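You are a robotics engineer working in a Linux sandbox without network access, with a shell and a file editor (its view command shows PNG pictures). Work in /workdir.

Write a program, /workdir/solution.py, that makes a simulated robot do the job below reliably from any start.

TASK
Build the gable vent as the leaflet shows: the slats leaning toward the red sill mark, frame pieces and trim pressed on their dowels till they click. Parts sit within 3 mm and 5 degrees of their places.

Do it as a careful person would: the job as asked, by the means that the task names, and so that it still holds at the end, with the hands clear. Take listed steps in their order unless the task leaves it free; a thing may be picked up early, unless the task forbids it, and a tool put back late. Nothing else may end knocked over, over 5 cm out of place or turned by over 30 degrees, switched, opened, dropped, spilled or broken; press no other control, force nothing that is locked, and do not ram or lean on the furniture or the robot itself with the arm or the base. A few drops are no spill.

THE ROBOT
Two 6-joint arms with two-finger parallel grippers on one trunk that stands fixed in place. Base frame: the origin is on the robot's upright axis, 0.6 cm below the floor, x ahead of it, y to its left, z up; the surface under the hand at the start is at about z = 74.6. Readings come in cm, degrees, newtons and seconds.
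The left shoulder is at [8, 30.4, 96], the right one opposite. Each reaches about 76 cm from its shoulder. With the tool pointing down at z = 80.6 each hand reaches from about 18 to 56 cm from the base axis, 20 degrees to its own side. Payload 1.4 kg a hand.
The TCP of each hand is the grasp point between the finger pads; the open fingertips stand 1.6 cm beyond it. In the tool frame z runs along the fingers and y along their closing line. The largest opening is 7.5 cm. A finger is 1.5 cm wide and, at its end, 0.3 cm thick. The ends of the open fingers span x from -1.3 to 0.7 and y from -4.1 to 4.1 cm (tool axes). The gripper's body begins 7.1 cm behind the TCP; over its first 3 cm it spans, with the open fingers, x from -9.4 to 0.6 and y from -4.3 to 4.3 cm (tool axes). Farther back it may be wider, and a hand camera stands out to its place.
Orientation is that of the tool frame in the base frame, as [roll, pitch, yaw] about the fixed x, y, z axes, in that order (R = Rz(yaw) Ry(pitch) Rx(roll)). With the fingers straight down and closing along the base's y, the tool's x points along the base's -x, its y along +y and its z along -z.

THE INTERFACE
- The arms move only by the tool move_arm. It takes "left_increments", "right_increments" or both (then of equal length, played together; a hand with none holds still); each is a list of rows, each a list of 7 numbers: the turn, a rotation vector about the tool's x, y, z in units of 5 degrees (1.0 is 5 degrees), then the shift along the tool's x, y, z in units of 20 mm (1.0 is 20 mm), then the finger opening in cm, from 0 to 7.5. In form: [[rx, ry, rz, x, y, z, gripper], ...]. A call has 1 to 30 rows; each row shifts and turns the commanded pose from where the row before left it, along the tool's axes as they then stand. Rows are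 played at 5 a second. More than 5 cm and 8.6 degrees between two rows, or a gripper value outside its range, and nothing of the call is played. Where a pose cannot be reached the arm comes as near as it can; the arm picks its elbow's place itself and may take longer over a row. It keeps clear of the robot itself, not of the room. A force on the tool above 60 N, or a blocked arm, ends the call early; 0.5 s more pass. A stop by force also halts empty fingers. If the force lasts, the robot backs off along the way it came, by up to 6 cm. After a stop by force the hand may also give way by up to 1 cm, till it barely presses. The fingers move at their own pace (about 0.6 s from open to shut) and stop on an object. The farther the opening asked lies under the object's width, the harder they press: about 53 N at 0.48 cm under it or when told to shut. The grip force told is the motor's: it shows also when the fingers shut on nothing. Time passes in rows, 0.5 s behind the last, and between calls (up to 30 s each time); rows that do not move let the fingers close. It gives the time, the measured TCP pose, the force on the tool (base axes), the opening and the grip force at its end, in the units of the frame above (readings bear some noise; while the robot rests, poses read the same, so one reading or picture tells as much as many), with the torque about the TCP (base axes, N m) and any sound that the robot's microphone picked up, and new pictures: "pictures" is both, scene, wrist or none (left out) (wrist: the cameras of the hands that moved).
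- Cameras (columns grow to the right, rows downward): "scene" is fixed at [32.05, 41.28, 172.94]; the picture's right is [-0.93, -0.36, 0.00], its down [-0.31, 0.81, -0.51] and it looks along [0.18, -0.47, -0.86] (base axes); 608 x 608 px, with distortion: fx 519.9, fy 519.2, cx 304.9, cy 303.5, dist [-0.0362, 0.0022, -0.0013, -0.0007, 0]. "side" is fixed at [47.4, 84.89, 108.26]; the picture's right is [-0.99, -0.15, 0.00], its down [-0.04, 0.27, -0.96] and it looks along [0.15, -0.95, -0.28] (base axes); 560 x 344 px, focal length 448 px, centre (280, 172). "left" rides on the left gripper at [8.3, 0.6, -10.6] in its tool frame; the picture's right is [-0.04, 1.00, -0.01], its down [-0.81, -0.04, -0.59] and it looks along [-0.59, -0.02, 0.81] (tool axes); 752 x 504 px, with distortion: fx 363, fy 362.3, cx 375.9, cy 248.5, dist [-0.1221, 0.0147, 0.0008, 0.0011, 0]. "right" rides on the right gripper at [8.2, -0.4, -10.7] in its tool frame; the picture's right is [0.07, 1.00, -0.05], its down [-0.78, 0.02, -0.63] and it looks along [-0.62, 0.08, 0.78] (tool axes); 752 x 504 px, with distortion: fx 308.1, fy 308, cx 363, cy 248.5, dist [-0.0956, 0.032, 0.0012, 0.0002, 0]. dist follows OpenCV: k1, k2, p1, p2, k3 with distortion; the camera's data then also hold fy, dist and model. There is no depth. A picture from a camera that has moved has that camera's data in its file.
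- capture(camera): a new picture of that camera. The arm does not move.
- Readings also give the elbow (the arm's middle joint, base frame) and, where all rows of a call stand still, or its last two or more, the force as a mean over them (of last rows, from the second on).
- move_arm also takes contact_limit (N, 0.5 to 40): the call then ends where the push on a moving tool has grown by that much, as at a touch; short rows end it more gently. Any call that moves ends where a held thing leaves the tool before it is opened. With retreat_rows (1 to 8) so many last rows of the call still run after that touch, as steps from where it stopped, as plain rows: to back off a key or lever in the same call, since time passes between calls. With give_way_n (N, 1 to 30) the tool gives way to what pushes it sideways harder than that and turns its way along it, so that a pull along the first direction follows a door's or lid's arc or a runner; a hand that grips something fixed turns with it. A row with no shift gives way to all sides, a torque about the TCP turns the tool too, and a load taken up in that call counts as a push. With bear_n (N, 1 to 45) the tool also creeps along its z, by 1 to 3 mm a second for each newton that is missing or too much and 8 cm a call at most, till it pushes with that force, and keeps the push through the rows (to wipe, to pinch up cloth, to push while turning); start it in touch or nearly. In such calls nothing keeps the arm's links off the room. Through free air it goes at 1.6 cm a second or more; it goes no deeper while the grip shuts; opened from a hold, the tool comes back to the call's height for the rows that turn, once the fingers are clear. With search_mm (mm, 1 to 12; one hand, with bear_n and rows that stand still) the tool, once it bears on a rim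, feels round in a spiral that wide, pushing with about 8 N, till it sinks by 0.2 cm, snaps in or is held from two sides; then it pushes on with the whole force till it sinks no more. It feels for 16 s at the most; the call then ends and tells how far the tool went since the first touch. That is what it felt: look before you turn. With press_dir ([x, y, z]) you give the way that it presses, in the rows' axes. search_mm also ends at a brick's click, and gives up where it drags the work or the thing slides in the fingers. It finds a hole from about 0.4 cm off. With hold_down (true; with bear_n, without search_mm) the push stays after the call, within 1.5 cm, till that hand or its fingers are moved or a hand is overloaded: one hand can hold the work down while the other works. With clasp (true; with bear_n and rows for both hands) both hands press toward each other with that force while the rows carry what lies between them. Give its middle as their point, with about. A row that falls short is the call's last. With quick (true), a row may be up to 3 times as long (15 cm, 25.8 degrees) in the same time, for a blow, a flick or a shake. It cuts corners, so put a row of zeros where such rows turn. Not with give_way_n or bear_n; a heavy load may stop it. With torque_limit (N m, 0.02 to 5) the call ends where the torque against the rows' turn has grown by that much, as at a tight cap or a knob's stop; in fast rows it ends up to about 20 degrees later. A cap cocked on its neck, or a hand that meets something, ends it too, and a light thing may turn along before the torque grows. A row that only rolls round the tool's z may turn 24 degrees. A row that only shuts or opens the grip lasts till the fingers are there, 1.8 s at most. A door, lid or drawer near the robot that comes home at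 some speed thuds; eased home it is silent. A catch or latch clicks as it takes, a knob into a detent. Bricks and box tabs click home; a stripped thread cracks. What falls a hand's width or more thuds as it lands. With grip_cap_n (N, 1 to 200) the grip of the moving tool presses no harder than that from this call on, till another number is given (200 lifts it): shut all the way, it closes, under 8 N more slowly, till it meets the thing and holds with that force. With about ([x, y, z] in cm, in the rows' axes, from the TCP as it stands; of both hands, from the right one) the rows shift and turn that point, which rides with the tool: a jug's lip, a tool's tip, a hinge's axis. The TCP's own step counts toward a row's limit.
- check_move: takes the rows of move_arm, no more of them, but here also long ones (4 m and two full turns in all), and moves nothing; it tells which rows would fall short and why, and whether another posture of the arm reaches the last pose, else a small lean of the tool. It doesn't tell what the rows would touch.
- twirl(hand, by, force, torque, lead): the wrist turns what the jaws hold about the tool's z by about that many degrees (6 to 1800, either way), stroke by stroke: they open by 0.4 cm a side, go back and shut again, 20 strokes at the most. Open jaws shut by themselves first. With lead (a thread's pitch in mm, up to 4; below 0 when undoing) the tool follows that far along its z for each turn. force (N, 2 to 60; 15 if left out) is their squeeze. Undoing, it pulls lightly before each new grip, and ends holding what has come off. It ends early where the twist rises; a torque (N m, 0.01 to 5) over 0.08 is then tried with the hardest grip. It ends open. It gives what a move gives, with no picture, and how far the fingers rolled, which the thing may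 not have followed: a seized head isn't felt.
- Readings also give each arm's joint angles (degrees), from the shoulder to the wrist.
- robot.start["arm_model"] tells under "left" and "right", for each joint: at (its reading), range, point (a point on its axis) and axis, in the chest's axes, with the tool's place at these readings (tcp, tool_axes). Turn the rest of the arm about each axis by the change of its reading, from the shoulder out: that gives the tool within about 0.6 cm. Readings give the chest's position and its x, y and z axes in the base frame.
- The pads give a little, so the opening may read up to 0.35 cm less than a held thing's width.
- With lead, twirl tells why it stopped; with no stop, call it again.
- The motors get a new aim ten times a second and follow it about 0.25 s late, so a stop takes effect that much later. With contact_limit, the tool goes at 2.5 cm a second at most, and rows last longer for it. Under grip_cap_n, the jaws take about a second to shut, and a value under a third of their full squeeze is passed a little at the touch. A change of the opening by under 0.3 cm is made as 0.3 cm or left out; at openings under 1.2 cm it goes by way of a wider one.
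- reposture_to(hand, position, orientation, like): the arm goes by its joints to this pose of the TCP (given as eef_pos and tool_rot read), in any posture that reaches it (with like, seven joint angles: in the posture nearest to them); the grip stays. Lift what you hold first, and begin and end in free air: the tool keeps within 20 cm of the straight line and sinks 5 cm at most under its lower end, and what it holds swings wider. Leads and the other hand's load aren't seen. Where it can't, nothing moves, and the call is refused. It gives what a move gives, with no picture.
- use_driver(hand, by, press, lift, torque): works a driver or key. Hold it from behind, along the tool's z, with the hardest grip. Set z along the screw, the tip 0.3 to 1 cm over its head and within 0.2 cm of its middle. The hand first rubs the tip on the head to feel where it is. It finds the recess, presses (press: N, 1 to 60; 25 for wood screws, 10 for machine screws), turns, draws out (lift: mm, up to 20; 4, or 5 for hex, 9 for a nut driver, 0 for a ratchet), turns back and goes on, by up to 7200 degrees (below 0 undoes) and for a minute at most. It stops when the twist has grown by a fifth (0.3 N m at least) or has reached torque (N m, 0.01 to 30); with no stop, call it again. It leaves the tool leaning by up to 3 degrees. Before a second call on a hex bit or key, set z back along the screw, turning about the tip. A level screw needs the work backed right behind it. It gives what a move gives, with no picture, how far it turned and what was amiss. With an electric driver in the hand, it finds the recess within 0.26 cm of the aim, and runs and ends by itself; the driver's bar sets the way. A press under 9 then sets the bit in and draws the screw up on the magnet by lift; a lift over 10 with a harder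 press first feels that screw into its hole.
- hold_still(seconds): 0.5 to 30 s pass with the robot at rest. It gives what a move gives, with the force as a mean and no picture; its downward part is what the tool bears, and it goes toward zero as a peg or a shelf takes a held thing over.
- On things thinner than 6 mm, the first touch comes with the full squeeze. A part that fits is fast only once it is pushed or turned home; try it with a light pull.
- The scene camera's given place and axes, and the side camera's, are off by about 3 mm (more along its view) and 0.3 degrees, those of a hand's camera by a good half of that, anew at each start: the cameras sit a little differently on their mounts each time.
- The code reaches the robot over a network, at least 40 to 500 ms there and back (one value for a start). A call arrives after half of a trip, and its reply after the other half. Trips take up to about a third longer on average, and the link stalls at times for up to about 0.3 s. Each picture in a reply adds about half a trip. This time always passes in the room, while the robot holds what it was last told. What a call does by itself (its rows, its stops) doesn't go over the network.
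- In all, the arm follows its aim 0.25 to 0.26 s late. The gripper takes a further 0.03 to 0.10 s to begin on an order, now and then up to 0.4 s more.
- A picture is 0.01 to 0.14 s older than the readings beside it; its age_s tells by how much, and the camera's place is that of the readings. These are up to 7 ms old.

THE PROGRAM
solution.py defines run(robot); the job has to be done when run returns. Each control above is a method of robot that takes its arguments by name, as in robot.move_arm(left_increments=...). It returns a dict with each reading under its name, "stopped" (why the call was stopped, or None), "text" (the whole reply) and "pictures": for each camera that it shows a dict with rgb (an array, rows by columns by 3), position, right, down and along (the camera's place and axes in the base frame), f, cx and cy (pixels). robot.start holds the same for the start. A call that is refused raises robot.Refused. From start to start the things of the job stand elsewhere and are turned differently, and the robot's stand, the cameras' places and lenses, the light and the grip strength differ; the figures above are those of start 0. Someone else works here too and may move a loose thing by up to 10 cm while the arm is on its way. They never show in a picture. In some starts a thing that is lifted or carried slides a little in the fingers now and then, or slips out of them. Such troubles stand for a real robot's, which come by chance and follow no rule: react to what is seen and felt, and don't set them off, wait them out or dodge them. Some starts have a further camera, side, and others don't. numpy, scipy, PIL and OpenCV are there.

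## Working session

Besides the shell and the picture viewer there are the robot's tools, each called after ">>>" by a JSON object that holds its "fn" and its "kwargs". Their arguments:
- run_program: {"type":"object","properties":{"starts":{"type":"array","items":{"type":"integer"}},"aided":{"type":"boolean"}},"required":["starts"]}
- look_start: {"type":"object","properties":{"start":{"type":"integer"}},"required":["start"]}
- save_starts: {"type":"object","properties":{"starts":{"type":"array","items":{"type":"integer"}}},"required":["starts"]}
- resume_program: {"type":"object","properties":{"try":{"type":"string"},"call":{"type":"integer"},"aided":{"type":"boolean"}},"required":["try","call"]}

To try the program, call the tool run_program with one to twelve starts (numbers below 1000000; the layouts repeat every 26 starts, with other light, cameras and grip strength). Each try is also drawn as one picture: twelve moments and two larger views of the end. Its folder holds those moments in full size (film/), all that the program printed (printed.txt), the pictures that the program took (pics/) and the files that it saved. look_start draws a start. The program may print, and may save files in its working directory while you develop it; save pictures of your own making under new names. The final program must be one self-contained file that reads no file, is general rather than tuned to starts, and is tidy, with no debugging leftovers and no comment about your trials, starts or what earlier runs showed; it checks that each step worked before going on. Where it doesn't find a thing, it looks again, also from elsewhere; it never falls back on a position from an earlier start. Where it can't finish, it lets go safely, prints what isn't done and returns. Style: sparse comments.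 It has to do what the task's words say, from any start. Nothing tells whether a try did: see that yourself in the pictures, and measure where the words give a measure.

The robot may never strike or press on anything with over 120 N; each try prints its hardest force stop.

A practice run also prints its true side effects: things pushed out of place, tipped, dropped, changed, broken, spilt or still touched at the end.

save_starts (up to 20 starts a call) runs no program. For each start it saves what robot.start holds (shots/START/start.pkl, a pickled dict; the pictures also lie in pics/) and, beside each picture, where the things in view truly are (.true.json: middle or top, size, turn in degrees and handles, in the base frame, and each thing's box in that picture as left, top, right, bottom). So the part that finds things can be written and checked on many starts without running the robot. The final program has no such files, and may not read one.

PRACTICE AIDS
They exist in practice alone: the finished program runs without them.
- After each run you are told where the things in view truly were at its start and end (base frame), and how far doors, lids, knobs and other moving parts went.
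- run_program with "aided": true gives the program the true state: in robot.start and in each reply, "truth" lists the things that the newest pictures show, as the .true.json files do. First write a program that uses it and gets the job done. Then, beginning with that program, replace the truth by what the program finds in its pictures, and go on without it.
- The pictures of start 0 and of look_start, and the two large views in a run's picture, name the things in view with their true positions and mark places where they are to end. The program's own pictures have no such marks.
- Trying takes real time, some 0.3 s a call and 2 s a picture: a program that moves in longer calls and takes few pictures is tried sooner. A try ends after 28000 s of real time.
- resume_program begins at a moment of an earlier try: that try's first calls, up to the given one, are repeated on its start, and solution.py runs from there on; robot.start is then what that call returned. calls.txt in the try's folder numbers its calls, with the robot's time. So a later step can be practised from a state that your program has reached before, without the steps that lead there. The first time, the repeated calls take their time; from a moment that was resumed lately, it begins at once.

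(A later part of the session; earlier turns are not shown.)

>>> {"fn": "run_program", "kwargs": {"starts": [80,78,56,58,59,61,62,63,66,68], "aided": true}}

```text
start 80: the program ran to its end; ended at 1733 s after 980 calls; force stops 0; side effects: none; picture: runs/035_start80/film.png
truly, at the start (base frame, cm): screened back frame middle [50.3, 6.9, 76.0], turned -6.0 degrees; cedar slat middle [34.6, -23.8, 78.2], turned 98.0 degrees; cedar slat middle [38.1, -23.3, 78.2], turned 98.0 degrees; cedar slat middle [41.6, -22.8, 78.2], turned -82.0 degrees; cedar slat middle [45.1, -22.4, 78.2], turned 98.0 degrees; cedar slat middle [48.5, -21.9, 78.2], turned 98.0 degrees; left jamb middle [31.7, 32.6, 76.9], turned -158.0 degrees; right jamb middle [37.2, 26.8, 78.6], turned 97.0 degrees; frame rail middle [51.9, -21.6, 78.6], turned 94.0 degrees; frame rail middle [56.6, -19.5, 78.6], turned 98.0 degrees; long trim middle [40.2, 45.8, 76.5], turned 88.0 degrees; long trim middle [38.2, 39.6, 76.5], turned 91.0 degrees; short trim middle [38.7, -39.3, 76.5], turned 38.0 degrees; short trim middle [68.4, -32.5, 76.1], turned -177.0 degrees; jamb board middle [38.8, 36.3, 77.2], turned -89.0 degrees; slat board middle [47.9, -26.5, 77.2], turned -82.0 degrees
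truly, at the end (base frame, cm): screened back frame middle [40.5, 7.7, 76.0], turned -4.0 degrees; cedar slat middle [41.1, 15.7, 78.3], turned -4.0 degrees; cedar slat middle [40.8, 11.7, 78.3], turned -4.0 degrees; cedar slat middle [40.5, 7.7, 78.3], turned 176.0 degrees; cedar slat middle [40.3, 3.8, 78.3], turned 176.0 degrees; cedar slat middle [40.0, -0.2, 78.3], turned 176.0 degrees; left jamb middle [32.6, 8.3, 78.9], turned -4.0 degrees; right jamb middle [48.4, 7.1, 78.9], turned -4.0 degrees; frame rail middle [41.4, 19.2, 78.9], turned 176.0 degrees; frame rail middle [39.6, -3.8, 78.9], turned -4.0 degrees; long trim middle [48.7, 7.1, 81.4], turned 176.0 degrees; long trim middle [32.3, 8.3, 81.4], turned -4.0 degrees; short trim middle [41.4, 19.2, 81.4], turned 176.0 degrees; short trim middle [39.6, -3.8, 81.4], turned 176.0 degrees; jamb board middle [38.8, 36.3, 77.2], turned -89.0 degrees; slat board middle [47.8, -26.5, 77.2], turned -82.0 degrees

start 78: the program ran to its end; ended at 1454 s after 820 calls; force stops 0; side effects: none; picture: runs/035_start78/film.png
truly, at the start (base frame, cm): screened back frame middle [58.8, -15.2, 75.6], turned -94.0 degrees; cedar slat middle [32.6, -37.8, 77.9], turned 98.0 degrees; cedar slat middle [36.8, -36.8, 77.9], turned 90.0 degrees; cedar slat middle [40.3, -36.8, 77.9], turned 90.0 degrees; cedar slat middle [43.9, -36.8, 77.9], turned 90.0 degrees; cedar slat middle [47.4, -36.8, 77.9], turned 90.0 degrees; left jamb middle [47.8, 17.9, 78.2], turned 84.0 degrees; right jamb middle [51.5, 8.0, 78.2], turned -102.0 degrees; frame rail middle [51.9, -36.8, 78.2], turned -99.0 degrees; frame rail middle [58.8, -35.8, 78.2], turned 82.0 degrees; long trim middle [55.6,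 30.6, 76.1], turned -91.0 degrees; long trim middle [49.3, 24.3, 76.1], turned 82.0 degrees; short trim middle [34.7, -50.7, 76.1], turned 12.0 degrees; short trim middle [61.3, -52.7, 76.1], turned 104.0 degrees; slat board middle [46.1, -41.3, 76.9], turned -90.0 degrees; jamb board middle [48.6, 20.4, 76.9], turned -97.0 degrees
truly, at the end (base frame, cm): screened back frame middle [39.1, -9.3, 75.6], turned -14.0 degrees; cedar slat middle [41.1, -1.6, 77.9], turned 166.0 degrees; cedar slat middle [40.1, -5.5, 77.9], turned 166.0 degrees; cedar slat middle [39.1, -9.3, 77.9], turned -14.0 degrees; cedar slat middle [38.1, -13.2, 77.9], turned 166.0 degrees; cedar slat middle [37.2, -17.1, 77.9], turned -14.0 degrees; left jamb middle [31.3, -7.5, 78.5], turned -14.0 degrees; right jamb middle [46.9, -11.2, 78.5], turned -13.0 degrees; frame rail middle [41.9, 2.0, 78.5], turned 166.0 degrees; frame rail middle [36.4, -20.7, 78.5], turned -14.0 degrees; long trim middle [47.2, -11.3, 81.1], turned 167.0 degrees; long trim middle [31.1, -7.4, 81.1], turned -13.0 degrees; short trim middle [41.9, 2.0, 81.1], turned -13.0 degrees; short trim middle [36.4, -20.7, 81.1], turned 166.0 degrees; slat board middle [46.1, -41.3, 76.9], turned -90.0 degrees

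start 56: the program ran to its end; ended at 1526 s after 796 calls; force stops 0; side effects: none; picture: runs/035_start56/film.png
truly, at the start (base frame, cm): screened back frame middle [64.6, -2.6, 76.1], turned 172.0 degrees; cedar slat middle [34.1, -28.3, 78.4], turned 90.0 degrees; cedar slat middle [37.7, -28.3, 78.4], turned 90.0 degrees; cedar slat middle [41.4, -28.3, 78.4], turned 90.0 degrees; cedar slat middle [43.5, -30.5, 78.4], turned 91.0 degrees; cedar slat middle [48.6, -28.2, 78.4], turned 90.0 degrees; left jamb middle [52.4, 25.3, 78.7], turned 91.0 degrees; right jamb middle [52.8, 18.5, 78.7], turned 81.0 degrees; frame rail middle [33.2, -44.8, 76.8], turned 67.0 degrees; frame rail middle [65.3, -25.0, 76.5], turned 1.0 degrees; long trim middle [60.5, 42.5, 76.4], turned 60.0 degrees; long trim middle [54.8, 31.3, 76.6], turned 90.0 degrees; short trim middle [44.7, -44.4, 76.6], turned 177.0 degrees; short trim middle [65.9, -41.1, 76.3], turned -12.0 degrees; slat board middle [47.3, -32.8, 77.4], turned -90.0 degrees; jamb board middle [55.0, 27.8, 77.4], turned -95.0 degrees
truly, at the end (base frame, cm): screened back frame middle [40.0, -0.1, 76.1], turned -10.0 degrees; cedar slat middle [40.8, 3.9, 78.4], turned -10.0 degrees; cedar slat middle [39.9, -0.1, 78.4], turned 170.0 degrees; cedar slat middle [38.5, -8.2, 78.4], turned 170.0 degrees; cedar slat middle [39.2, -4.1, 78.4], turned 170.0 degrees; cedar slat middle [41.4, 8.0, 78.4], turned 170.0 degrees; left jamb middle [31.9, 1.3, 79.0], turned -10.0 degrees; right jamb middle [48.1, -1.6, 79.0], turned -10.0 degrees; frame rail middle [42.1, 11.6, 79.0], turned -10.0 degrees; frame rail middle [37.8, -11.9, 79.0], turned 170.0 degrees; long trim middle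 [48.3, -1.7, 81.7], turned -10.0 degrees; long trim middle [31.6, 1.4, 81.7], turned -10.0 degrees; short trim middle [37.8, -11.9, 81.7], turned 170.0 degrees; short trim middle [42.1, 11.6, 81.7], turned -10.0 degrees; slat board middle [47.3, -32.8, 77.4], turned -90.0 degrees

start 58: the program ran to its end; ended at 1430 s after 837 calls; force stops 0; side effects: none; picture: runs/035_start58/film.png
truly, at the start (base frame, cm): screened back frame middle [53.4, 0.6, 75.9], turned 95.0 degrees; cedar slat middle [35.4, -26.5, 78.3], turned 97.0 degrees; cedar slat middle [39.1, -26.0, 78.3], turned 97.0 degrees; cedar slat middle [42.9, -25.5, 78.3], turned 97.0 degrees; cedar slat middle [46.6, -25.1, 78.3], turned 97.0 degrees; cedar slat middle [50.4, -24.6, 78.3], turned 97.0 degrees; left jamb middle [42.7, 18.1, 78.7], turned -93.0 degrees; right jamb middle [43.2, 23.5, 78.7], turned -85.0 degrees; frame rail middle [54.6, -25.4, 78.7], turned -81.0 degrees; frame rail middle [58.2, -23.2, 78.7], turned 104.0 degrees; long trim middle [42.5, 40.4, 76.5], turned 94.0 degrees; long trim middle [42.3, 32.0, 76.5], turned -87.0 degrees; short trim middle [51.8, -41.5, 76.5], turned -20.0 degrees; short trim middle [66.8, -34.9, 76.4], turned -7.0 degrees; jamb board middle [43.8, 29.7, 77.2], turned -86.0 degrees
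truly, at the end (base frame, cm): screened back frame middle [37.2, -1.2, 75.9], turned 7.0 degrees; cedar slat middle [36.2, 7.4, 78.4], turned -173.0 degrees; cedar slat middle [36.7, 3.1, 78.4], turned -173.0 degrees; cedar slat middle [37.1, -1.2, 78.4], turned -173.0 degrees; cedar slat middle [37.7, -5.4, 78.4], turned 7.0 degrees; cedar slat middle [38.3, -9.7, 78.4], turned 7.0 degrees; left jamb middle [28.7, -2.3, 79.0], turned 7.0 degrees; right jamb middle [45.7, -0.1, 79.0], turned 7.0 degrees; frame rail middle [35.6, 11.2, 79.0], turned 8.0 degrees; frame rail middle [38.8, -13.5, 79.0], turned 7.0 degrees; long trim middle [46.0, -0.1, 81.7], turned 7.0 degrees; long trim middle [28.4, -2.3, 81.7], turned -173.0 degrees; short trim middle [35.6, 11.2, 81.7], turned 8.0 degrees; short trim middle [38.8, -13.5, 81.7], turned -173.0 degrees; jamb board middle [45.3, 31.2, 77.2], turned -86.0 degrees; slat board middle [48.6, -32.0, 77.2], turned -77.0 degrees

start 59: the program ran to its end; ended at 1355 s after 778 calls; force stops 0; side effects: none; picture: runs/035_start59/film.png
truly, at the start (base frame, cm): screened back frame middle [64.0, -12.7, 74.9], turned 1.0 degrees; cedar slat middle [35.5, -37.9, 77.3], turned 80.0 degrees; cedar slat middle [39.2, -38.5, 77.3], turned 81.0 degrees; cedar slat middle [43.0, -39.0, 77.3], turned 81.0 degrees; cedar slat middle [46.7, -39.6, 77.3], turned 81.0 degrees; cedar slat middle [50.4, -40.2, 77.3], turned 81.0 degrees; left jamb middle [50.6, 15.5, 77.6], turned 87.0 degrees; right jamb middle [53.3, 8.4, 77.6], turned -89.0 degrees; frame rail middle [53.8, -39.2, 77.6], turned 77.0 degrees; frame rail middle [60.8, -40.9, 77.6], turned -87.0 degrees; long trim middle [47.9, 29.6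, 75.4], turned -87.0 degrees; long trim middle [52.1, 22.2, 75.4], turned 87.0 degrees; short trim middle [34.5, -52.4, 75.4], turned -176.0 degrees; short trim middle [52.0, -56.4, 75.4], turned 170.0 degrees; jamb board middle [53.6, 19.6, 76.2], turned -90.0 degrees; slat board middle [48.3, -44.7, 76.2], turned -99.0 degrees
truly, at the end (base frame, cm): screened back frame middle [42.5, -12.3, 74.9], turned -8.0 degrees; cedar slat middle [43.9, -3.9, 77.3], turned 172.0 degrees; cedar slat middle [43.3, -8.1, 77.3], turned 172.0 degrees; cedar slat middle [42.5, -12.3, 77.3], turned 172.0 degrees; cedar slat middle [42.0, -16.5, 77.3], turned 172.0 degrees; cedar slat middle [41.3, -20.7, 77.3], turned -8.0 degrees; left jamb middle [34.1, -11.1, 78.0], turned -8.0 degrees; right jamb middle [51.0, -13.6, 78.0], turned -9.0 degrees; frame rail middle [44.3, -0.1, 78.0], turned -8.0 degrees; frame rail middle [40.7, -24.6, 78.0], turned 172.0 degrees; long trim middle [51.2, -13.6, 80.7], turned 172.0 degrees; long trim middle [33.8, -11.0, 80.7], turned -8.0 degrees; short trim middle [44.3, -0.1, 80.7], turned 172.0 degrees; short trim middle [40.7, -24.6, 80.7], turned 172.0 degrees; slat board middle [48.3, -44.7, 76.2], turned -99.0 degrees

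start 61: the program ran to its end; ended at 1260 s after 723 calls; force stops 0; side effects: none; picture: runs/035_start61/film.png
truly, at the start (base frame, cm): screened back frame middle [54.2, 0.6, 75.1], turned -87.0 degrees; cedar slat middle [33.3, -26.0, 77.5], turned 84.0 degrees; cedar slat middle [36.9, -26.3, 77.5], turned 84.0 degrees; cedar slat middle [40.6, -26.7, 77.5], turned -96.0 degrees; cedar slat middle [44.0, -29.6, 77.5], turned 84.0 degrees; cedar slat middle [47.9, -27.5, 77.5], turned 84.0 degrees; left jamb middle [42.6, 26.5, 77.8], turned 83.0 degrees; right jamb middle [37.2, 19.5, 77.8], turned -90.0 degrees; frame rail middle [51.8, -28.9, 77.8], turned 96.0 degrees; frame rail middle [58.9, -18.6, 75.6], turned -148.0 degrees; long trim middle [43.2, 41.7, 75.6], turned 68.0 degrees; long trim middle [42.6, 32.1, 75.6], turned 81.0 degrees; short trim middle [37.2, -42.8, 75.6], turned 97.0 degrees; short trim middle [51.1, -44.0, 75.6], turned 83.0 degrees; slat board middle [46.1, -32.0, 76.4], turned -96.0 degrees; jamb board middle [44.5, 29.0, 76.4], turned -91.0 degrees
truly, at the end (base frame, cm): screened back frame middle [38.0, -0.9, 75.1], turned -7.0 degrees; cedar slat middle [39.0, 7.4, 77.5], turned -7.0 degrees; cedar slat middle [38.5, 3.2, 77.5], turned -7.0 degrees; cedar slat middle [38.1, -0.9, 77.5], turned 173.0 degrees; cedar slat middle [37.6, -5.1, 77.5], turned 173.0 degrees; cedar slat middle [37.0, -9.2, 77.5], turned 173.0 degrees; left jamb middle [29.7, 0.1, 78.1], turned -7.0 degrees; right jamb middle [46.3, -1.9, 78.1], turned -7.0 degrees; frame rail middle [39.5, 11.1, 78.1], turned -7.0 degrees; frame rail middle [36.6, -13.0, 78.1], turned -7.0 degrees; long trim middle [46.6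, -2.0, 80.8], turned 173.0 degrees; long trim middle [29.4, 0.1, 80.8], turned -7.0 degrees; short trim middle [39.5, 11.1, 80.8], turned -7.0 degrees; short trim middle [36.6, -13.0, 80.8], turned -7.0 degrees; slat board middle [46.2, -32.5, 76.4], turned -96.0 degrees; jamb board middle [42.8, 30.9, 76.4], turned -86.0 degrees

start 62: the program ran to its end; ended at 1552 s after 934 calls; force stops 0; side effects: none; picture: runs/035_start62/film.png
truly, at the start (base frame, cm): screened back frame middle [57.0, 8.3, 74.3], turned -81.0 degrees; cedar slat middle [34.8, -24.4, 76.7], turned 102.0 degrees; cedar slat middle [38.5, -23.6, 76.7], turned 102.0 degrees; cedar slat middle [42.1, -22.8, 76.7], turned 102.0 degrees; cedar slat middle [45.7, -22.0, 76.7], turned 102.0 degrees; cedar slat middle [49.4, -21.2, 76.7], turned 102.0 degrees; left jamb middle [45.1, 31.2, 77.0], turned 99.0 degrees; right jamb middle [44.3, 22.5, 77.0], turned 105.0 degrees; frame rail middle [53.0, -19.7, 77.0], turned 92.0 degrees; frame rail middle [64.7, -13.1, 74.8], turned 132.0 degrees; long trim middle [48.2, 47.2, 74.8], turned -69.0 degrees; long trim middle [44.2, 37.2, 74.8], turned 101.0 degrees; short trim middle [44.0, -39.9, 74.8], turned -128.0 degrees; short trim middle [59.2, -37.3, 74.8], turned 85.0 degrees; jamb board middle [45.0, 35.0, 75.6], turned -81.0 degrees; slat board middle [49.0, -26.1, 75.6], turned -78.0 degrees
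truly, at the end (base frame, cm): screened back frame middle [40.2, 4.6, 74.3], turned -65.0 degrees; cedar slat middle [47.8, 8.2, 76.7], turned -65.0 degrees; cedar slat middle [44.0, 6.5, 76.7], turned 115.0 degrees; cedar slat middle [40.2, 4.7, 76.7], turned 115.0 degrees; cedar slat middle [36.4, 2.9, 76.7], turned -65.0 degrees; cedar slat middle [32.5, 1.2, 76.7], turned -65.0 degrees; left jamb middle [36.7, 12.3, 77.3], turned -65.0 degrees; right jamb middle [43.7, -3.0, 77.3], turned -65.0 degrees; frame rail middle [51.3, 9.7, 77.3], turned 115.0 degrees; frame rail middle [29.0, -0.4, 77.3], turned -65.0 degrees; long trim middle [43.8, -3.3, 80.1], turned 115.0 degrees; long trim middle [36.6, 12.6, 80.1], turned 114.0 degrees; short trim middle [51.3, 9.7, 80.1], turned -65.0 degrees; short trim middle [29.0, -0.4, 80.1], turned 115.0 degrees; jamb board middle [45.0, 35.0, 75.6], turned -81.0 degrees

start 63: the program ran to its end; ended at 1613 s after 844 calls; force stops 0; side effects: none; picture: runs/035_start63/film.png
truly, at the start (base frame, cm): screened back frame middle [62.5, -3.8, 75.5], turned -68.0 degrees; cedar slat middle [35.6, -30.3, 77.7], turned 81.0 degrees; cedar slat middle [39.0, -30.9, 77.7], turned 81.0 degrees; cedar slat middle [42.5, -31.5, 77.7], turned 81.0 degrees; cedar slat middle [46.0, -32.0, 77.7], turned 80.0 degrees; cedar slat middle [48.5, -33.5, 77.7], turned 73.0 degrees; left jamb middle [49.2, 26.1, 78.1], turned -82.0 degrees; right jamb middle [50.5, 18.8, 78.1], turned 92.0 degrees; frame rail middle [52.1, -34.0, 78.1], turned 80.0 degrees; frame rail middle [63.8, -21.6, 75.3], turned 14.0 degrees; long trim middle [51.9, 43.0, 76.0], turned 110.0 degrees; long trim middle [47.4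, 32.7, 76.0], turned 98.0 degrees; short trim middle [36.2, -45.8, 76.0], turned -104.0 degrees; short trim middle [58.0, -50.4, 76.0], turned 142.0 degrees; jamb board middle [48.0, 29.7, 76.7], turned -77.0 degrees; slat board middle [47.5, -36.8, 76.7], turned -99.0 degrees
truly, at the end (base frame, cm): screened back frame middle [39.8, -3.6, 75.5], turned -19.0 degrees; cedar slat middle [42.5, 4.0, 77.7], turned -19.0 degrees; cedar slat middle [41.2, 0.2, 77.8], turned -19.0 degrees; cedar slat middle [39.9, -3.6, 77.8], turned -19.0 degrees; cedar slat middle [38.6, -7.4, 77.8], turned -19.0 degrees; cedar slat middle [37.2, -11.1, 77.7], turned 161.0 degrees; left jamb middle [32.2, -1.0, 78.4], turned -19.0 degrees; right jamb middle [47.4, -6.2, 78.4], turned -19.0 degrees; frame rail middle [43.5, 7.4, 78.4], turned -19.0 degrees; frame rail middle [36.1, -14.6, 78.4], turned 161.0 degrees; long trim middle [47.7, -6.2, 80.9], turned -19.0 degrees; long trim middle [32.0, -0.9, 80.9], turned -19.0 degrees; short trim middle [43.5, 7.4, 80.9], turned 161.0 degrees; short trim middle [36.1, -14.6, 80.9], turned 161.0 degrees; slat board middle [47.5, -36.8, 76.7], turned -99.0 degrees; jamb board middle [48.0, 29.7, 76.7], turned -77.0 degrees

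start 66: the program ran to its end; ended at 1257 s after 768 calls; force stops 0; side effects: none; picture: runs/035_start66/film.png
truly, at the start (base frame, cm): screened back frame middle [60.4, -1.7, 75.9], turned -77.0 degrees; cedar slat middle [37.1, -25.0, 78.2], turned 79.0 degrees; cedar slat middle [40.6, -25.7, 78.2], turned 79.0 degrees; cedar slat middle [44.0, -26.4, 78.2], turned 79.0 degrees; cedar slat middle [47.5, -27.1, 78.2], turned 79.0 degrees; cedar slat middle [50.7, -29.0, 78.2], turned 79.0 degrees; left jamb middle [45.6, 24.5, 78.5], turned -76.0 degrees; right jamb middle [47.5, 18.4, 78.5], turned 102.0 degrees; frame rail middle [55.9, -31.2, 78.5], turned 81.0 degrees; frame rail middle [63.3, -22.8, 76.6], turned -18.0 degrees; long trim middle [44.6, 37.1, 76.4], turned 98.0 degrees; long trim middle [46.1, 31.1, 76.4], turned 100.0 degrees; short trim middle [39.5, -40.1, 76.4], turned 134.0 degrees; short trim middle [60.7, -43.7, 76.4], turned 140.0 degrees; slat board middle [48.8, -31.9, 77.2], turned -101.0 degrees; jamb board middle [46.5, 27.1, 77.2], turned -82.0 degrees
truly, at the end (base frame, cm): screened back frame middle [43.0, -3.9, 75.9], turned -106.0 degrees; cedar slat middle [50.7, -6.2, 78.2], turned 74.0 degrees; cedar slat middle [46.9, -5.0, 78.2], turned 74.0 degrees; cedar slat middle [43.0, -3.9, 78.2], turned 74.0 degrees; cedar slat middle [39.1, -2.7, 78.2], turned 74.0 degrees; cedar slat middle [35.3, -1.6, 78.2], turned -106.0 degrees; left jamb middle [45.3, 3.9, 78.8], turned -107.0 degrees; right jamb middle [40.7, -11.6, 78.8], turned -106.0 degrees; frame rail middle [54.2, -7.2, 78.8], turned 73.0 degrees; frame rail middle [31.8, -0.5, 78.8], turned -106.0 degrees; long trim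 middle [45.3, 4.1, 81.4], turned 73.0 degrees; long trim middle [40.6, -11.9, 81.4], turned 74.0 degrees; short trim middle [54.2, -7.2, 81.4], turned -106.0 degrees; short trim middle [31.8, -0.5, 81.4], turned -107.0 degrees; jamb board middle [46.5, 27.1, 77.2], turned -82.0 degrees; slat board middle [48.8, -31.9, 77.2], turned -101.0 degrees

start 68: the program ran to its end; ended at 1375 s after 802 calls; force stops 0; side effects: none; picture: runs/035_start68/film.png
truly, at the start (base frame, cm): screened back frame middle [51.4, -11.8, 74.4], turned -110.0 degrees; cedar slat middle [28.1, -33.5, 76.8], turned 78.0 degrees; cedar slat middle [31.8, -34.3, 76.8], turned 78.0 degrees; cedar slat middle [34.7, -37.6, 76.8], turned 80.0 degrees; cedar slat middle [39.0, -35.9, 76.8], turned 78.0 degrees; cedar slat middle [42.7, -36.7, 76.8], turned 78.0 degrees; left jamb middle [43.8, 17.1, 77.2], turned 89.0 degrees; right jamb middle [46.4, 11.2, 77.2], turned -91.0 degrees; frame rail middle [47.1, -39.6, 77.2], turned 66.0 degrees; frame rail middle [66.2, -38.2, 74.3], turned -87.0 degrees; long trim middle [46.3, 32.5, 75.0], turned 80.0 degrees; long trim middle [45.2, 24.2, 75.0], turned -99.0 degrees; short trim middle [31.0, -49.6, 75.0], turned 1.0 degrees; short trim middle [54.2, -54.5, 74.9], turned -38.0 degrees; slat board middle [40.3, -41.0, 75.8], turned -102.0 degrees; jamb board middle [44.9, 22.0, 75.8], turned -100.0 degrees
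truly, at the end (base frame, cm): screened back frame middle [43.3, -12.7, 74.4], turned -104.0 degrees; cedar slat middle [35.1, -10.8, 76.9], turned 76.0 degrees; cedar slat middle [39.2, -11.8, 76.9], turned -104.0 degrees; cedar slat middle [43.3, -12.7, 76.9], turned -104.0 degrees; cedar slat middle [47.4, -13.7, 76.9], turned -104.0 degrees; cedar slat middle [51.5, -14.6, 76.9], turned 76.0 degrees; left jamb middle [45.3, -4.5, 77.5], turned -104.0 degrees; right jamb middle [41.3, -20.9, 77.5], turned -103.0 degrees; frame rail middle [55.2, -15.6, 77.5], turned -104.0 degrees; frame rail middle [31.4, -9.8, 77.5], turned -104.0 degrees; long trim middle [41.2, -21.2, 80.2], turned 76.0 degrees; long trim middle [45.4, -4.2, 80.2], turned -104.0 degrees; short trim middle [55.2, -15.6, 80.2], turned -104.0 degrees; short trim middle [31.4, -9.8, 80.2], turned 76.0 degrees; slat board middle [40.2, -41.0, 75.8], turned -102.0 degrees; jamb board middle [44.9, 22.0, 75.8], turned -100.0 degrees
```

```bash
cd /workdir && ./lb 034 2>&1 | cut -c1-260 | head -90
```

```text
Traceback (most recent call last):
  File "<stdin>", line 3, in <module>
FileNotFoundError: [Errno 2] No such file or directory: '/workdir/runs/034_start*/log.txt'
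```

```bash
cd /workdir && ./lb 035 2>&1 | cut -c1-260 | head -90; for d in runs/035_*; do echo $d $(grep -c "heard : snap" $d/log.txt) $(grep "heard" $d/log.txt | grep -v snap); done
```

```text
== 035_start56 40:su<r18<r5(40,-1,-10)<l3
  110 the left jamb slipped out of the fingers |f(40,-1,-10)<l3..p! 173:rija<l9..p! 219:hera<r13<l6...p! 294:sira<r17<l10...p! 376:sl5<r3.. 418:sl4<r3.. 464:sl3<r3.. 506:sl2<r5.. 548:sl1<r6..p 602:letr<l5..p! 652:ritr<l12.!. 692:hetr<r11..p! 744:sitr<r4..p! BU
== 035_start58 40:su<l6ffffffff(37,-1,7)<r11..p! 141:rija<r13.....p! 230:hera<r10
  235 things have moved near the rail |(37,-1,7)<r7...p! 308:sira<r4...p! 366:sl5<r3... 419:sl4<r3.. 459:sl3<r3.. 500:sl2<r3.. 540:sl1<r7.. 581:letr<l4..p! 629:ritr<l6..p! 685:hetr<r7....p! 756:sitr<r18<l11..p! BUILT END837
== 035_start59 41:su<r6(43,-12,-8)<l4..p! 104:rija<r10..p! 154:hera<r5...p! 218:sira<r5...p! 277:sl5<r3.. 319:sl4<r3.t
  352 the slat isn't where it should be |(42,-12,-8).. 395:sl3<r3.. 438:sl2<r3.. 482:sl1<r7.. 522:letr<l5..p! 577:ritr<l20<r10..p! 644:hetr<r5...p! 706:sitr<r6
  711 the short trim isn't where it should be |f(42,-12,-9)<r5..p! BUILT END778
== 035_start61 44:su<r6(39,-0,-7)<l2.!. 124:rija<l3..p! 177:hera<r6...p! 240:sira<r18<l9...p! 309:sl5<r3.. 350:sl4<r3.. 390:sl3<r3.. 431:sl2<r3.. 476:sl1<r6.. 519:letr<l4..p! 566:ritr<l5..p! 620:hetr<r6..p! 671:sitr<r4..p! BUILT END723
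== 035_start62 40:su<l5(41,3,-66)<l5..p! 106:rija<l3..!. 152:hera<r28
  165 no way to hand the rail over |(41,4,-66)
  179 no way to hand the rail over |vf(41,4,-66)<r14<l10..!. 266:sira<l22<r6...p! 347:sl5<r3.. 388:sl4<r3.. 429:sl3<r3.. 469:sl2<r3.. 514:sl1<r7.. 560:letr<l4
  570 the long trim slipped out of the fingers |f(41,4,-65)<l4..p! 637:ritr<l7.!. 678:hetr<r22<l16.......p
  804 the head trim has left its place |(40,5,-66)<l5...p! 883:sitr<r8..p! BUILT END934
== 035_start63 40:su<r5(40,-4,-18)<l7..p! 106:rija<l15<r15..p! 177:hera<r4...p! 249:sira<r20<l10....p! 334:sl5<r3.. 373:sl4<r3.. 417:sl3<r3.. 458:sl2<r4.. 498:sl1<r6.. 538:letr<l4..p! 585:ritr<l23...p! 648:hetr<r4..p! 697:sitr<r6
  702 things have moved near the short trim |(40,-4,-19)<r6
  725 things have moved near the short trim |(40,-4,-19)<r6
  749 things have moved near the short trim |(40,-4,-19)<r6
  773 things have moved near the short trim |(40,-4,-19)<r6..p! BUILT END844
== 035_start66 40:su<r6(43,-4,-107)<l3..p! 107:rija<l16<r10..p! 170:hera<r6...p! 234:sira<r16<l6...p! 316:sl5<r3... 373:sl4<r3.. 420:sl3<r3.. 464:sl2<r3.. 504:sl1<r7.. 550:letr<l5..p! 599:ritr<l8..p! 650:hetr<r8...p! 715:sitr<r8..p! BUILT END768
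== 035_start68 40:su<r5(43,-13,-103)<r16<l8..p! 125:rija<r7...p! 186:hera<r3...p! 246:sira<r32
  259 missed the rail |f(43,-13,-104)
  285 no grasp on a rail |(43,-13,-104)<r23<l6...p! 388:sl5<r3.. 429:sl4<r3.. 472:sl3<r3.. 521:sl2<r3.. 564:sl1<r6.. 611:letr<l6..p! 658:ritr<l16.!. 701:hetr<r4..p! 752:sitr<r6..p! BUILT END802
== 035_start78 40:su<r5(40,-10,-13)<l3..p! 104:rija<r7
  114 the right jamb slipped out of the fingers |f(39,-10,-13)<r5...p! 190:hera<r4...p! 245:sira<r5
  254 the rail slipped out of the fingers |f(39,-10,-13)<r5...p! 331:sl5<r3.. 373:sl4<r3.. 415:sl3<r3.. 459:sl2<r3.. 502:sl1<r6.. 545:letr<l5..p! 593:ritr<l21<r12..p! 661:hetr<r5...p! 719:sitr<r16
  734 the short trim slipped out of the fingers |f(39,-10,-14)<r24<l18..p! BUILT END820
== 035_start80 40:su<l5(40,5,-6)<l19<r12..p! 118:rija<l4..p! 163:hera<r22..
  206 out of the right arm's reach |(40,5,-5)..
  250 the head rail doesn't go in |vf(40,6,-6)<r25
  285 no way to hand the rail over |(40,6,-6)
  300 no way to hand the rail over |vf(40,6,-6)<r20t
  335 the rail isn't where it should be |(40,6,-6)t
  350 the rail isn't where it should be |vf(40,6,-6)<r19<l12...p! 452:sira<r3...p! 514:sl5<r3... 570:sl4<r3... 621:sl3<r3.. 661:sl2<r3.. 704:sl1<r6..p 759:letr<l4..p! 813:ritr<l5..p! 863:hetr<r23<l14..p! 930:sitr<r11..p! BUILT END980
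runs/035_start56 8
runs/035_start58 8
runs/035_start59 8
runs/035_start61 8
runs/035_start62 8
runs/035_start63 8
runs/035_start66 8
runs/035_start68 8
runs/035_start78 8
runs/035_start80 8
```

```bash
cd /workdir && sed -n '/^697 fill/,/^78[0-9]/p' runs/035_start63/log.txt | cut -c1-150 | head -70
```

```text
697 fill >sill trim
697  fetch >sill trim
697   close_on short trim@[ 58 -51  75] G(r c6.9 [ 1.  -0.2 16.3  0.8  1.2  0.   0. ])
702    see r bo64/149 SH86/106 
702    see s fr58/69 bo80/133 SH24/27 [-0.05  1.72  0.73 -0.9   0.59  0.01]
702    MISHAP things have moved near the short trim
702 survey 
705  see s fr60/69 bo80/133 
709  see l bo60/174 fr54/16 
712  see l  
717  see r fr71/18 
720  see r bo79/153 fr66/17 
721  take_stock 
721   see s fr60/69 bo80/133 
721   see l bo62/170 fr54/16 
721   see l  
721   see r fr71/18 
721   see r bo78/153 fr66/17 
721 bring_frame 
721 FRAME 40,-4,-19
721 fill >sill trim
721  fetch >sill trim
721   close_on short trim@[ 58 -51  75] G(r c6.9 [ 0.6  0.1 15.8  0.9  1.2  0.  -0. ])
725    see r bo63/144 SH85/110 
725    see s fr55/56 bo80/133 SH25/28 [-0.15  0.64  0.67 -0.96  0.62 -0.03]
725    MISHAP things have moved near the short trim
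725 survey 
728  see s fr56/56 bo80/133 
732  see l  
736  see l bo63/181 
741  see r fr76/24 
744  see r bo80/115 fr59/71 
745  take_stock 
745   see s fr57/56 bo80/132 
745   see l  
745   see l bo64/180 
745   see r fr76/24 
745   see r bo80/115 fr59/71 
745 bring_frame 
745 FRAME 40,-4,-19
745 fill >sill trim
745  fetch >sill trim
745   close_on short trim@[ 58 -51  76] G(r c6.7 [ 0.6 -0.3 15.2  0.8  1.2  0.   0. ])
749    see r bo63/155 SH86/105 
749    see s fr58/54 bo79/131 SH24/26 [-0.04  0.22  0.72 -0.98  0.64 -0.09]
749    MISHAP things have moved near the short trim
749 survey 
752  see s fr57/54 bo79/131 
756  see l bo64/131 fr45/37 
759  see l bo69/132 
764  see r  
767  see r bo80/154 
768  take_stock 
768   see s fr57/54 bo80/131 
768   see l bo63/131 fr49/37 
768   see l bo69/134 
768   see r  
768   see r bo81/154 
768 bring_frame 
768 FRAME 40,-4,-19
768 fill >sill trim
768  fetch >sill trim
768   close_on short trim@[ 58 -51  76] G(r c6.7 [ 0.  -0.3 14.5  0.9  1.1  0.   0. ])
769    adrift 1 [-0.26 -0.85  2.38 -1.35 -0.2   0.07] [-22.  61. -41. -40.  -5. -15.]
773    see r bo64/150 SH84/107 
773    see s fr56/55 bo80/133 SH21/28 [-0.28 -0.12  1.08 -1.37  0.62 -0.02]
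773    MISHAP things have moved near the short trim
773 survey 
776  see s fr57/55 bo80/133 
780  see l bo64/121 fr49/16 
```

```bash
cd /workdir && sed -n '/^163 fill/,/^36[0-9]/p' runs/035_start80/log.txt | cut -c1-150 | grep -v "^...  see\|^...   see . [a-z ]*[0-9/ a-z]*$" | head -120
```

```text
163 fill >head rail
163  fetch >head rail
163   close_on rail@[ 57 -20  78] G(r c22.0 [ -0.4   0.7 -46.3   1.8   0.8 -12.1  -0.2])
168    see r le76/120 fr66/34 RA66/109 
168    see s bo66/124 fr50/93 RA79/17 [-0.23 -0.23  0.06 -0.01 -0.04 -0.01]
170    settle 0.05/0.13 in 1
173    settle 0.05/0.15 in 2
174   lift R G(r c22.0 [ -0.4   0.7 -46.3   1.8   0.8 -12.1  -0.2])
175  get_ready R >head rail
178   see r lo37/44 le74/151 fr61/103 RA69/52 
178   see s bo66/124 fr50/90 RA77/16 [-0.21 -0.42 -0.86  0.03  0.17  0.02]
178   seating 9.5 rel 0.0
178  mount R >head rail
180   adrift 1 [ 0.07 -1.29  2.62 -1.37  0.21  0.58] [ 63.  61. -49. -35. -42. -64.]
185   see l fr48/132 bo62/181 RA70/72 
185   see r ri74/227 fr72/56 bo65/104 RA51/53 [ 0.15  0.2   0.34 -0.02 -0.04 -0.02]
185   offs [ 0.04 -0.02  7.05] [ 0.02 -0.02  7.04]
189   settle 0.11/0.12 in 3
192   see l bo62/180 fr53/131 RA66/76 
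192   see r ri71/228 fr67/60 bo63/109 RA53/52 [-0.05  0.04  0.12  0.01 -0.    0.01]
195   settle 0.61/0.1 in 3
197   felt [ 0.81 -1.35  4.33] [ 0.98 -1.38  3.56]
201   see l bo62/180 fr57/132 RA66/76 
201   see r ri74/221 fr67/64 bo63/117 RA52/51 [ 0.15 -0.08  0.03  0.01  0.06 -0.01]
201   offs [-0.69  0.01  4.5 ] [-0.72  0.01  4.38]
201   seating 51.4 rel 0.0
201   back_out R 
201    felt [-0.69  0.01  4.5 ] [-0.72  0.01  4.38]
203    frame_came R
206     see r  
206     see s bo63/110 fr50/27 
206   MISHAP out of the right arm's reach
206 survey 
223  take_stock 
223 bring_frame 
223 FRAME 40,5,-5
223 fill >head rail
223  get_ready R >head rail
226   see r RA58/52 
226   see s bo65/124 fr52/93 RA70/19 [-0.13  0.18  0.11 -0.01  0.05  0.01]
226   seating 51.4 rel 0.0
226  mount R >head rail
226   seating 51.4 rel 0.0
227   adrift 1 [ 0.02  0.99 -2.43  0.72 -0.17 -0.53] [ 63.  66. -59. -30. -42. -65.]
232   see l fr55/143 bo64/157 RA74/75 
232   see r ri73/227 fr71/68 bo64/116 RA60/52 [ 0.13  0.07  0.31  0.01 -0.12 -0.03]
232   offs [-0.94 -0.05  5.31] [-0.93 -0.05  5.5 ]
232   seating 51.5 rel 0.0
236   settle 0.21/0.12 in 3
239   see l fr43/146 bo65/158 RA75/76 
239   see r ri72/228 fr68/56 bo63/105 RA53/52 [0.06 0.04 0.05 0.01 0.02 0.  ]
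243   settle 0.09/0.1 in 4
245   felt [ 0.88 -1.11  4.32] [ 1.02 -1.13  3.63]
249   see l fr54/142 bo65/158 RA76/79 
249   see r ri72/219 fr67/60 bo62/113 RA56/52 [-0.01 -0.04 -0.15  0.    0.11  0.  ]
249   offs [-0.15  0.29  4.93] [-0.22  0.29  4.82]
249   seating 52.7 rel 0.0
249   back_out R 
249    felt [-0.15  0.29  4.93] [-0.22  0.29  4.82]
250   MISHAP the head rail doesn't go in
250 set_down R
251  adrift 1 [ 0.02 -0.43 -0.68  1.89 -0.68  0.43] [-22.  15.  29. -89.  19.  18.]
254 survey 
272  take_stock 
272   found rail@[ 50 -42  77] 0.61 [-0.05 -0.    1.  ]
272 bring_frame 
272 FRAME 40,6,-6
272 fill >head rail
272  fetch >head rail
272   close_on rail@[ 50 -42  77] G(r c25.3 [ -1.    1.4 -47.5   3.    1.    0.    0.5])
276    see r RA59/81 
276    see s bo64/125 fr53/94 RA63/26 [-0.14 -2.21 -0.31 -0.06  0.   -0.04]
278    settle 0.12/0.13 in 1
280    settle 0.12/0.15 in 1
281   lift R G(r c25.3 [ -1.    1.4 -47.5   3.    1.    0.    0.5])
282  get_ready R >head rail
285   see r RA53/41 
285   see s bo64/125 fr53/94 RA62/19 [ 0.05 -0.48  0.59  0.03 -0.1   0.  ]
285   seating 53.5 rel 0.0
285   MISHAP no way to hand the rail over
285 survey 
297  take_stock 
297 bring_frame 
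297 FRAME 40,6,-6
297 fill >head rail
297  get_ready R >head rail
300   see r RA51/41 
300   see s bo63/125 fr53/93 RA70/19 [-0.23 -0.01  0.37  0.03 -0.01  0.02]
300   seating 53.7 rel 0.0
300   MISHAP no way to hand the rail over
300 set_down R
304 survey 
323  take_stock 
323   found rail@[ 48 -43  77] 0.70 [ 0.01 -0.    1.  ]
323 bring_frame 
323 FRAME 40,6,-6
323 fill >head rail
323  fetch >head rail
323   close_on rail@[ 48 -43  77] G(r c20.4 [ 0.  -3.4 52.6  3.4  0.7  0.  -0. ])
324    adrift 1 [-0.5  -1.27 -0.52  2.53 -0.27  1.17] [ -41.    6.   60. -108.   36.   33.]
328    see r bo68/131 RA67/67 
328    see s bo64/125 fr53/93 RA61/26 [ 0.16  0.33  0.07 -0.   -0.01  0.04]
329    settle 0.12/0.13 in 0
330    settle 0.06/0.15 in 0
331   lift R G(r c20.4 [ 0.  -3.4 52.6  3.4  0.7  0.  -0. ])
332  get_ready R >head rail
335   see r RA39/26 
335   see s bo63/125 fr53/93 RA30/20 [-0.75  0.2   0.03 -0.02 -0.54 -1.31]
335   TRACE False [ 0.  0.  0. -0.  0.  0.]
335   MISHAP the rail isn't where it should be
335 survey 
347  take_stock 
347 bring_frame 
347 FRAME 40,6,-6
347 fill >head rail
347  get_ready R >head rail
350   see r RA39/34 
350   see s bo64/124 fr53/93 RA19/21 [-0.01  0.    0.    0.   -0.    0.  ]
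350   TRACE False [0. 0. 0. 0. 0. 0.]
350   MISHAP the rail isn't where it should be
```

```bash
cd /workdir && ./ov 035 80 2 1 335r 350r && cp v/m.png v/m1.png && ./ov 035 63 2 1 702r 720r && python3 -c "
import cv2,numpy as np
cv2.imwrite('v/m.png',np.vstack([cv2.imread('v/m1.png')[:504],cv2.imread('v/m.png')[:504]]))"
```

```text
(no output)
```

View /workdir/v/m.png

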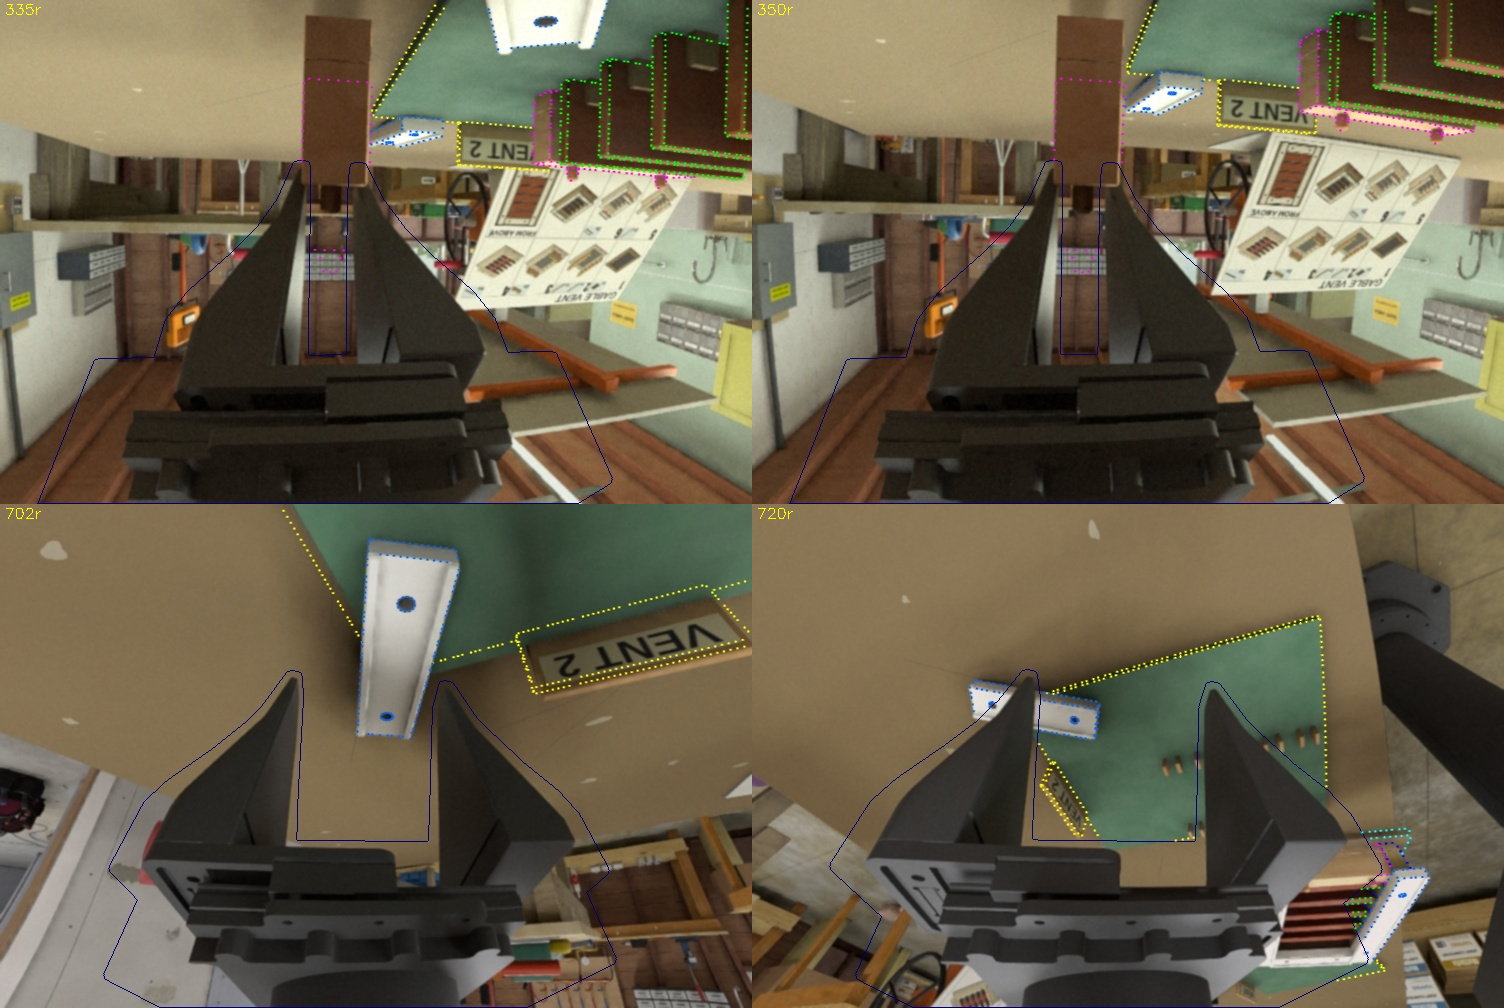

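```bash
cd /workdir && cat bv.py | head -30; sed -n 95,240p src/d_arm.py
```

```text
# bv.py RUN start:call ... : overlays (zoomed on the part) after replaying that look with the current lib
from bm import *
def over(v,things,focus,half=110,zoom=3):
    c=v.project(focus.middle[None])[0];ex=v.project(apply(focus.pose,focus.shape.hull));half=int(np.clip(abs(ex-c).max()+25,60,300));zoom=330/half
    M=np.array([[zoom,0,330-zoom*c[0]],[0,zoom,250-zoom*c[1]]]);im=cv2.warpAffine(v.rgb[...,::-1].copy(),M,(660,500),flags=cv2.INTER_CUBIC)
    cv2.drawContours(im,cv2.findContours(cv2.warpAffine(v.blocked,M,(660,500)),1,1)[0],-1,(120,0,0),1)
    for t in things:
        for p in v.project(lib.outline(v,t,[o for o in things if o is not t],6)[0]): cv2.circle(im,tuple(np.rint((M@[*p,1])*16).astype(int).tolist()),18,(0,255,0) if t is focus else (255,80,0),-1,cv2.LINE_AA,4)
    return im
if __name__=='__main__':
    rows=[]
    for s in sys.argv[2:]:
        st,c=s.split(':');job,n,a=load(f'runs/{sys.argv[1]}_start{st}/st/{int(c):04d}.z');b=a[0];vs=[];look=job.look
        job.look=lambda *c,**k:vs.append(look(*c,**k)) or vs[-1];e0=error(job,b)
        try: getattr(job,n)(*a)
        except lib.Mishap as x: print(x)
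        print(s,n,e0,error(job,b),[(round(lib.agreement(v.met[b]),2),int(v.met[b][0,1])) for v in vs[-1]],len(vs))
        ims=[over(v,job.world.known(),b) for v in vs[-1]];rows.append(np.hstack(ims+[0*ims[0]]*(2-len(ims))))
    cv2.imwrite('v/m.png',np.vstack(rows))
LIMB_RADIUS = 4.5
# A joint trails its aim by up to FRICTION; that lag builds up by STICKING times the joint's own motion.
FRICTION = np.array([0.26, 0.74, 0.37, 0.43, 0.46, 0.32])
STICKING = np.array([1.2, 4.5, 2.6, 1.8, 2.3, 1.6])
STIFFNESS = np.array([1.3, 1.3, 1.3, 0.26, 0.2, 0.2])
WANDER = np.array([0.13, 0.09, 0.11, 0.18, 0.18, 0.18])


def read_pose(reply, side):
    T = shift(reply[side + "_eef_pos"])
    T[:3, :3] = Rotation.from_euler("xyz", reply[side + "_tool_rot"], degrees=True).as_matrix()
    return T


def hand_hulls(width):
    hulls = [PALM]
    for k, pair in itertools.product((-1, 1), zip(FINGER, FINGER[1:])):
        hulls.append(np.vstack([grid((back, FINGER_FRONT), (k * width / 2, k * (width / 2 + thick)), [z])
                                for z, back, thick in pair]))
    return hulls


def hand_skin():
    """Balls over the shut hand: x, y, z, radius, and the way along y that each goes as the hand opens."""
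    balls = [(*ball, 0) for ball in HAND_BALLS]
    balls += [(x, y, -7.4, 1.3, 0) for x, y in grid(np.linspace(-8.8, 0, 5), np.linspace(-4.2, 4.2, 5))]
    for row, z in enumerate(np.arange(TIP, -5.5, -0.5)):
        back, thick = (np.interp(-z, -FINGER[:, 0], FINGER[:, k]) for k in (1, 2))
        spots = [(back, y) for y in np.linspace(0, thick, int(thick / 0.65) + 2)]
        if row % 2 == 0:
            spots += list(grid(np.linspace(back, FINGER_FRONT, 3 if z > 0 else 5)[1:], (0, thick)))
        balls += [(x, k * y, z, 0, k) for x, y in spots for k in (-1, 1)]
    return np.array(balls)


HAND_SKIN = hand_skin()
PAD = np.array([(x, 0, z) for z in np.arange(TIP, -2, -0.8) for x in np.arange(FINGER_FRONT, z - 2.2, -0.6)])


def hand_points(tool, width):
    return apply(tool, HAND_SKIN[:, :3] + np.multiply.outer(width, HAND_SKIN[:, 4:] * Y) / 2)


class Arm:
    """Readings and aim of one arm, and how its true pose differs from the one that is read."""

    def __init__(self, belief, side, start):
        self.belief, self.side, self.held, self.touching = belief, side, None, False
        self.q = self.aim = self.goal = self.visited = inverse(side, read_pose(start, side))
        self.width, self.opening, self.clasp = start[side + "_width"], WIDEST, 0.0
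        self.droop, self.lag = np.zeros((2, 6))
        self.home = forward(side, self.q)[:3, 3]
        # Rows: joint offsets, twist of the base, sag per N m, backlash, what varies from posture to posture.
        self.errors = np.zeros((5, 6))
        self.errors[2:4] = (0, 0.05, 0.06, 0.21, 0.31, 0), (0, -0.08, -0.26, 0.11, 0.16, 0)
        root = np.diag(np.ravel([(0.3, 0.3, 0.3, 1.9, 1.6, 2.6), (0.65, 0.65, 0.45, 0.28, 0.28, 0.28),
                                 (0, 0.02, 0.03, 0.1, 0.1, 0.1), (0, 0.15, 0.13, 0.13, 0.1, 0.1), WANDER]))
        root[9:12, :6] = -screws(side, self.q, self.home)[3:] @ root[:6, :6]
        self.rows = belief.enrol(root, self.correct)
        self.correct(np.zeros(30))
        self.lens, self.camera = View(start["pictures"][side]), Placed(belief)
        self.camera.put(self.pose @ inv(read_pose(start, side)) @ self.lens.pose, 0.12, 0.15, self)
        block(self.lens, [apply(read_pose(start, side), hull) for hull in hand_hulls(WIDEST)], 8)
        self.rest = np.array([20.0 * SIDE[side], -35, 20, -45, 0, 0])

    def correct(self, step):
        self.errors += step.reshape(5, 6)
        self.base = twist(self.errors[1], self.home)
        self.pose = self.tool(self.visited)

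    def visit(self, q):
        """Pictures are from now on taken as made in this posture."""
        keep = np.exp(-norm(q - self.visited) / 25 - 0.005)
        self.belief.renew(self.rows[24:], np.diag(WANDER) * np.sqrt(1 - keep ** 2), keep)
        self.visited = q
        self.correct(np.r_[np.zeros(24), (keep - 1) * self.errors[4]])

    def unsettle(self, touching):
        """A touch, and the end of one, bends the links a little."""
        if touching or self.touching:
            self.belief.renew(self.rows[24:], np.diag(WANDER) * (1 + touching), 0.3)
            self.correct(np.r_[np.zeros(24), -0.7 * self.errors[4]])
        self.touching = touching

    def offsets(self, q):
        load = own_load(self.side, q)
        return self.errors[0] + self.errors[2] * load + self.errors[3] * np.tanh(load / 0.1) + self.errors[4]

    def tool(self, q):
        return self.base @ forward(self.side, q + self.offsets(q))

    def solve(self, tool):
        q = true = inverse(self.side, inv(self.base) @ tool)
        for _ in range(3):
            q = true - self.offsets(q)
        return q

    def solve_roughly(self, tool):
        return inverse(self.side, inv(self.base) @ tool) - self.errors[0]

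    def jacobian(self, pivot):
        load = own_load(self.side, self.visited)
        joints = screws(self.side, self.visited + self.errors[0], apply(inv(self.base), pivot))
        parts = [joints, carry(shift(self.home), pivot), joints * load, joints * np.tanh(load / 0.1), joints]
        return np.hstack(parts) @ self.rows

    def limbs(self, q):
        """Centres of the balls round the upper arm, the forearm and the wrist."""
        joints = links(self.side, q + self.errors[0])
        return np.concatenate([apply(self.base @ joints[k], centres) for k, centres in LIMBS], -2)

    def hulls(self):
        ball = unit(np.vstack([CORNERS, np.eye(3), -np.eye(3)])) * 1.12
        return ([apply(self.pose, hull) for hull in hand_hulls(self.width)]
                + [apply(self.pose, b[:3] + b[3] * ball) for b in HAND_BALLS]
                + [centre + LIMB_RADIUS * ball for centre in self.limbs(self.q)])

    def give(self, q, force, point):
        """How far beyond q the joints are to be aimed for the hand to exert a force at a point."""
        return np.degrees(force @ screws(self.side, q, point)[..., 3:, :]) / 100 / STIFFNESS

    def weight(self, q):
        if not self.held:
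            return 0
        newtons = 0.0045 * 8 * self.held.shape.boxes[:, 1].prod(1).sum()
        return self.give(q, newtons * Z, (forward(self.side, q) @ self.held.local)[..., :3, 3])

    def lead(self, path, start):
        """The aims that take the joints along a path in spite of friction and load."""
        lags, self.goal = [], path[-1]
        for step in np.diff([start, *path], axis=0):
            self.lag = np.clip(self.lag + STICKING * step, -FRICTION, FRICTION)
            lags.append(self.lag)
        return path + self.droop + self.weight(path) + lags


def block(view, hulls, margin):
    for hull in hulls:
        if ((hull - view.eye) @ view.pose[:3, 2]).min() > 1:
            shape = cv2.convexHull(view.project(hull).astype(np.int32))
            cv2.fillConvexPoly(view.blocked, shape, 1)
            cv2.polylines(view.blocked, [shape], True, 1, 2 * margin)
```

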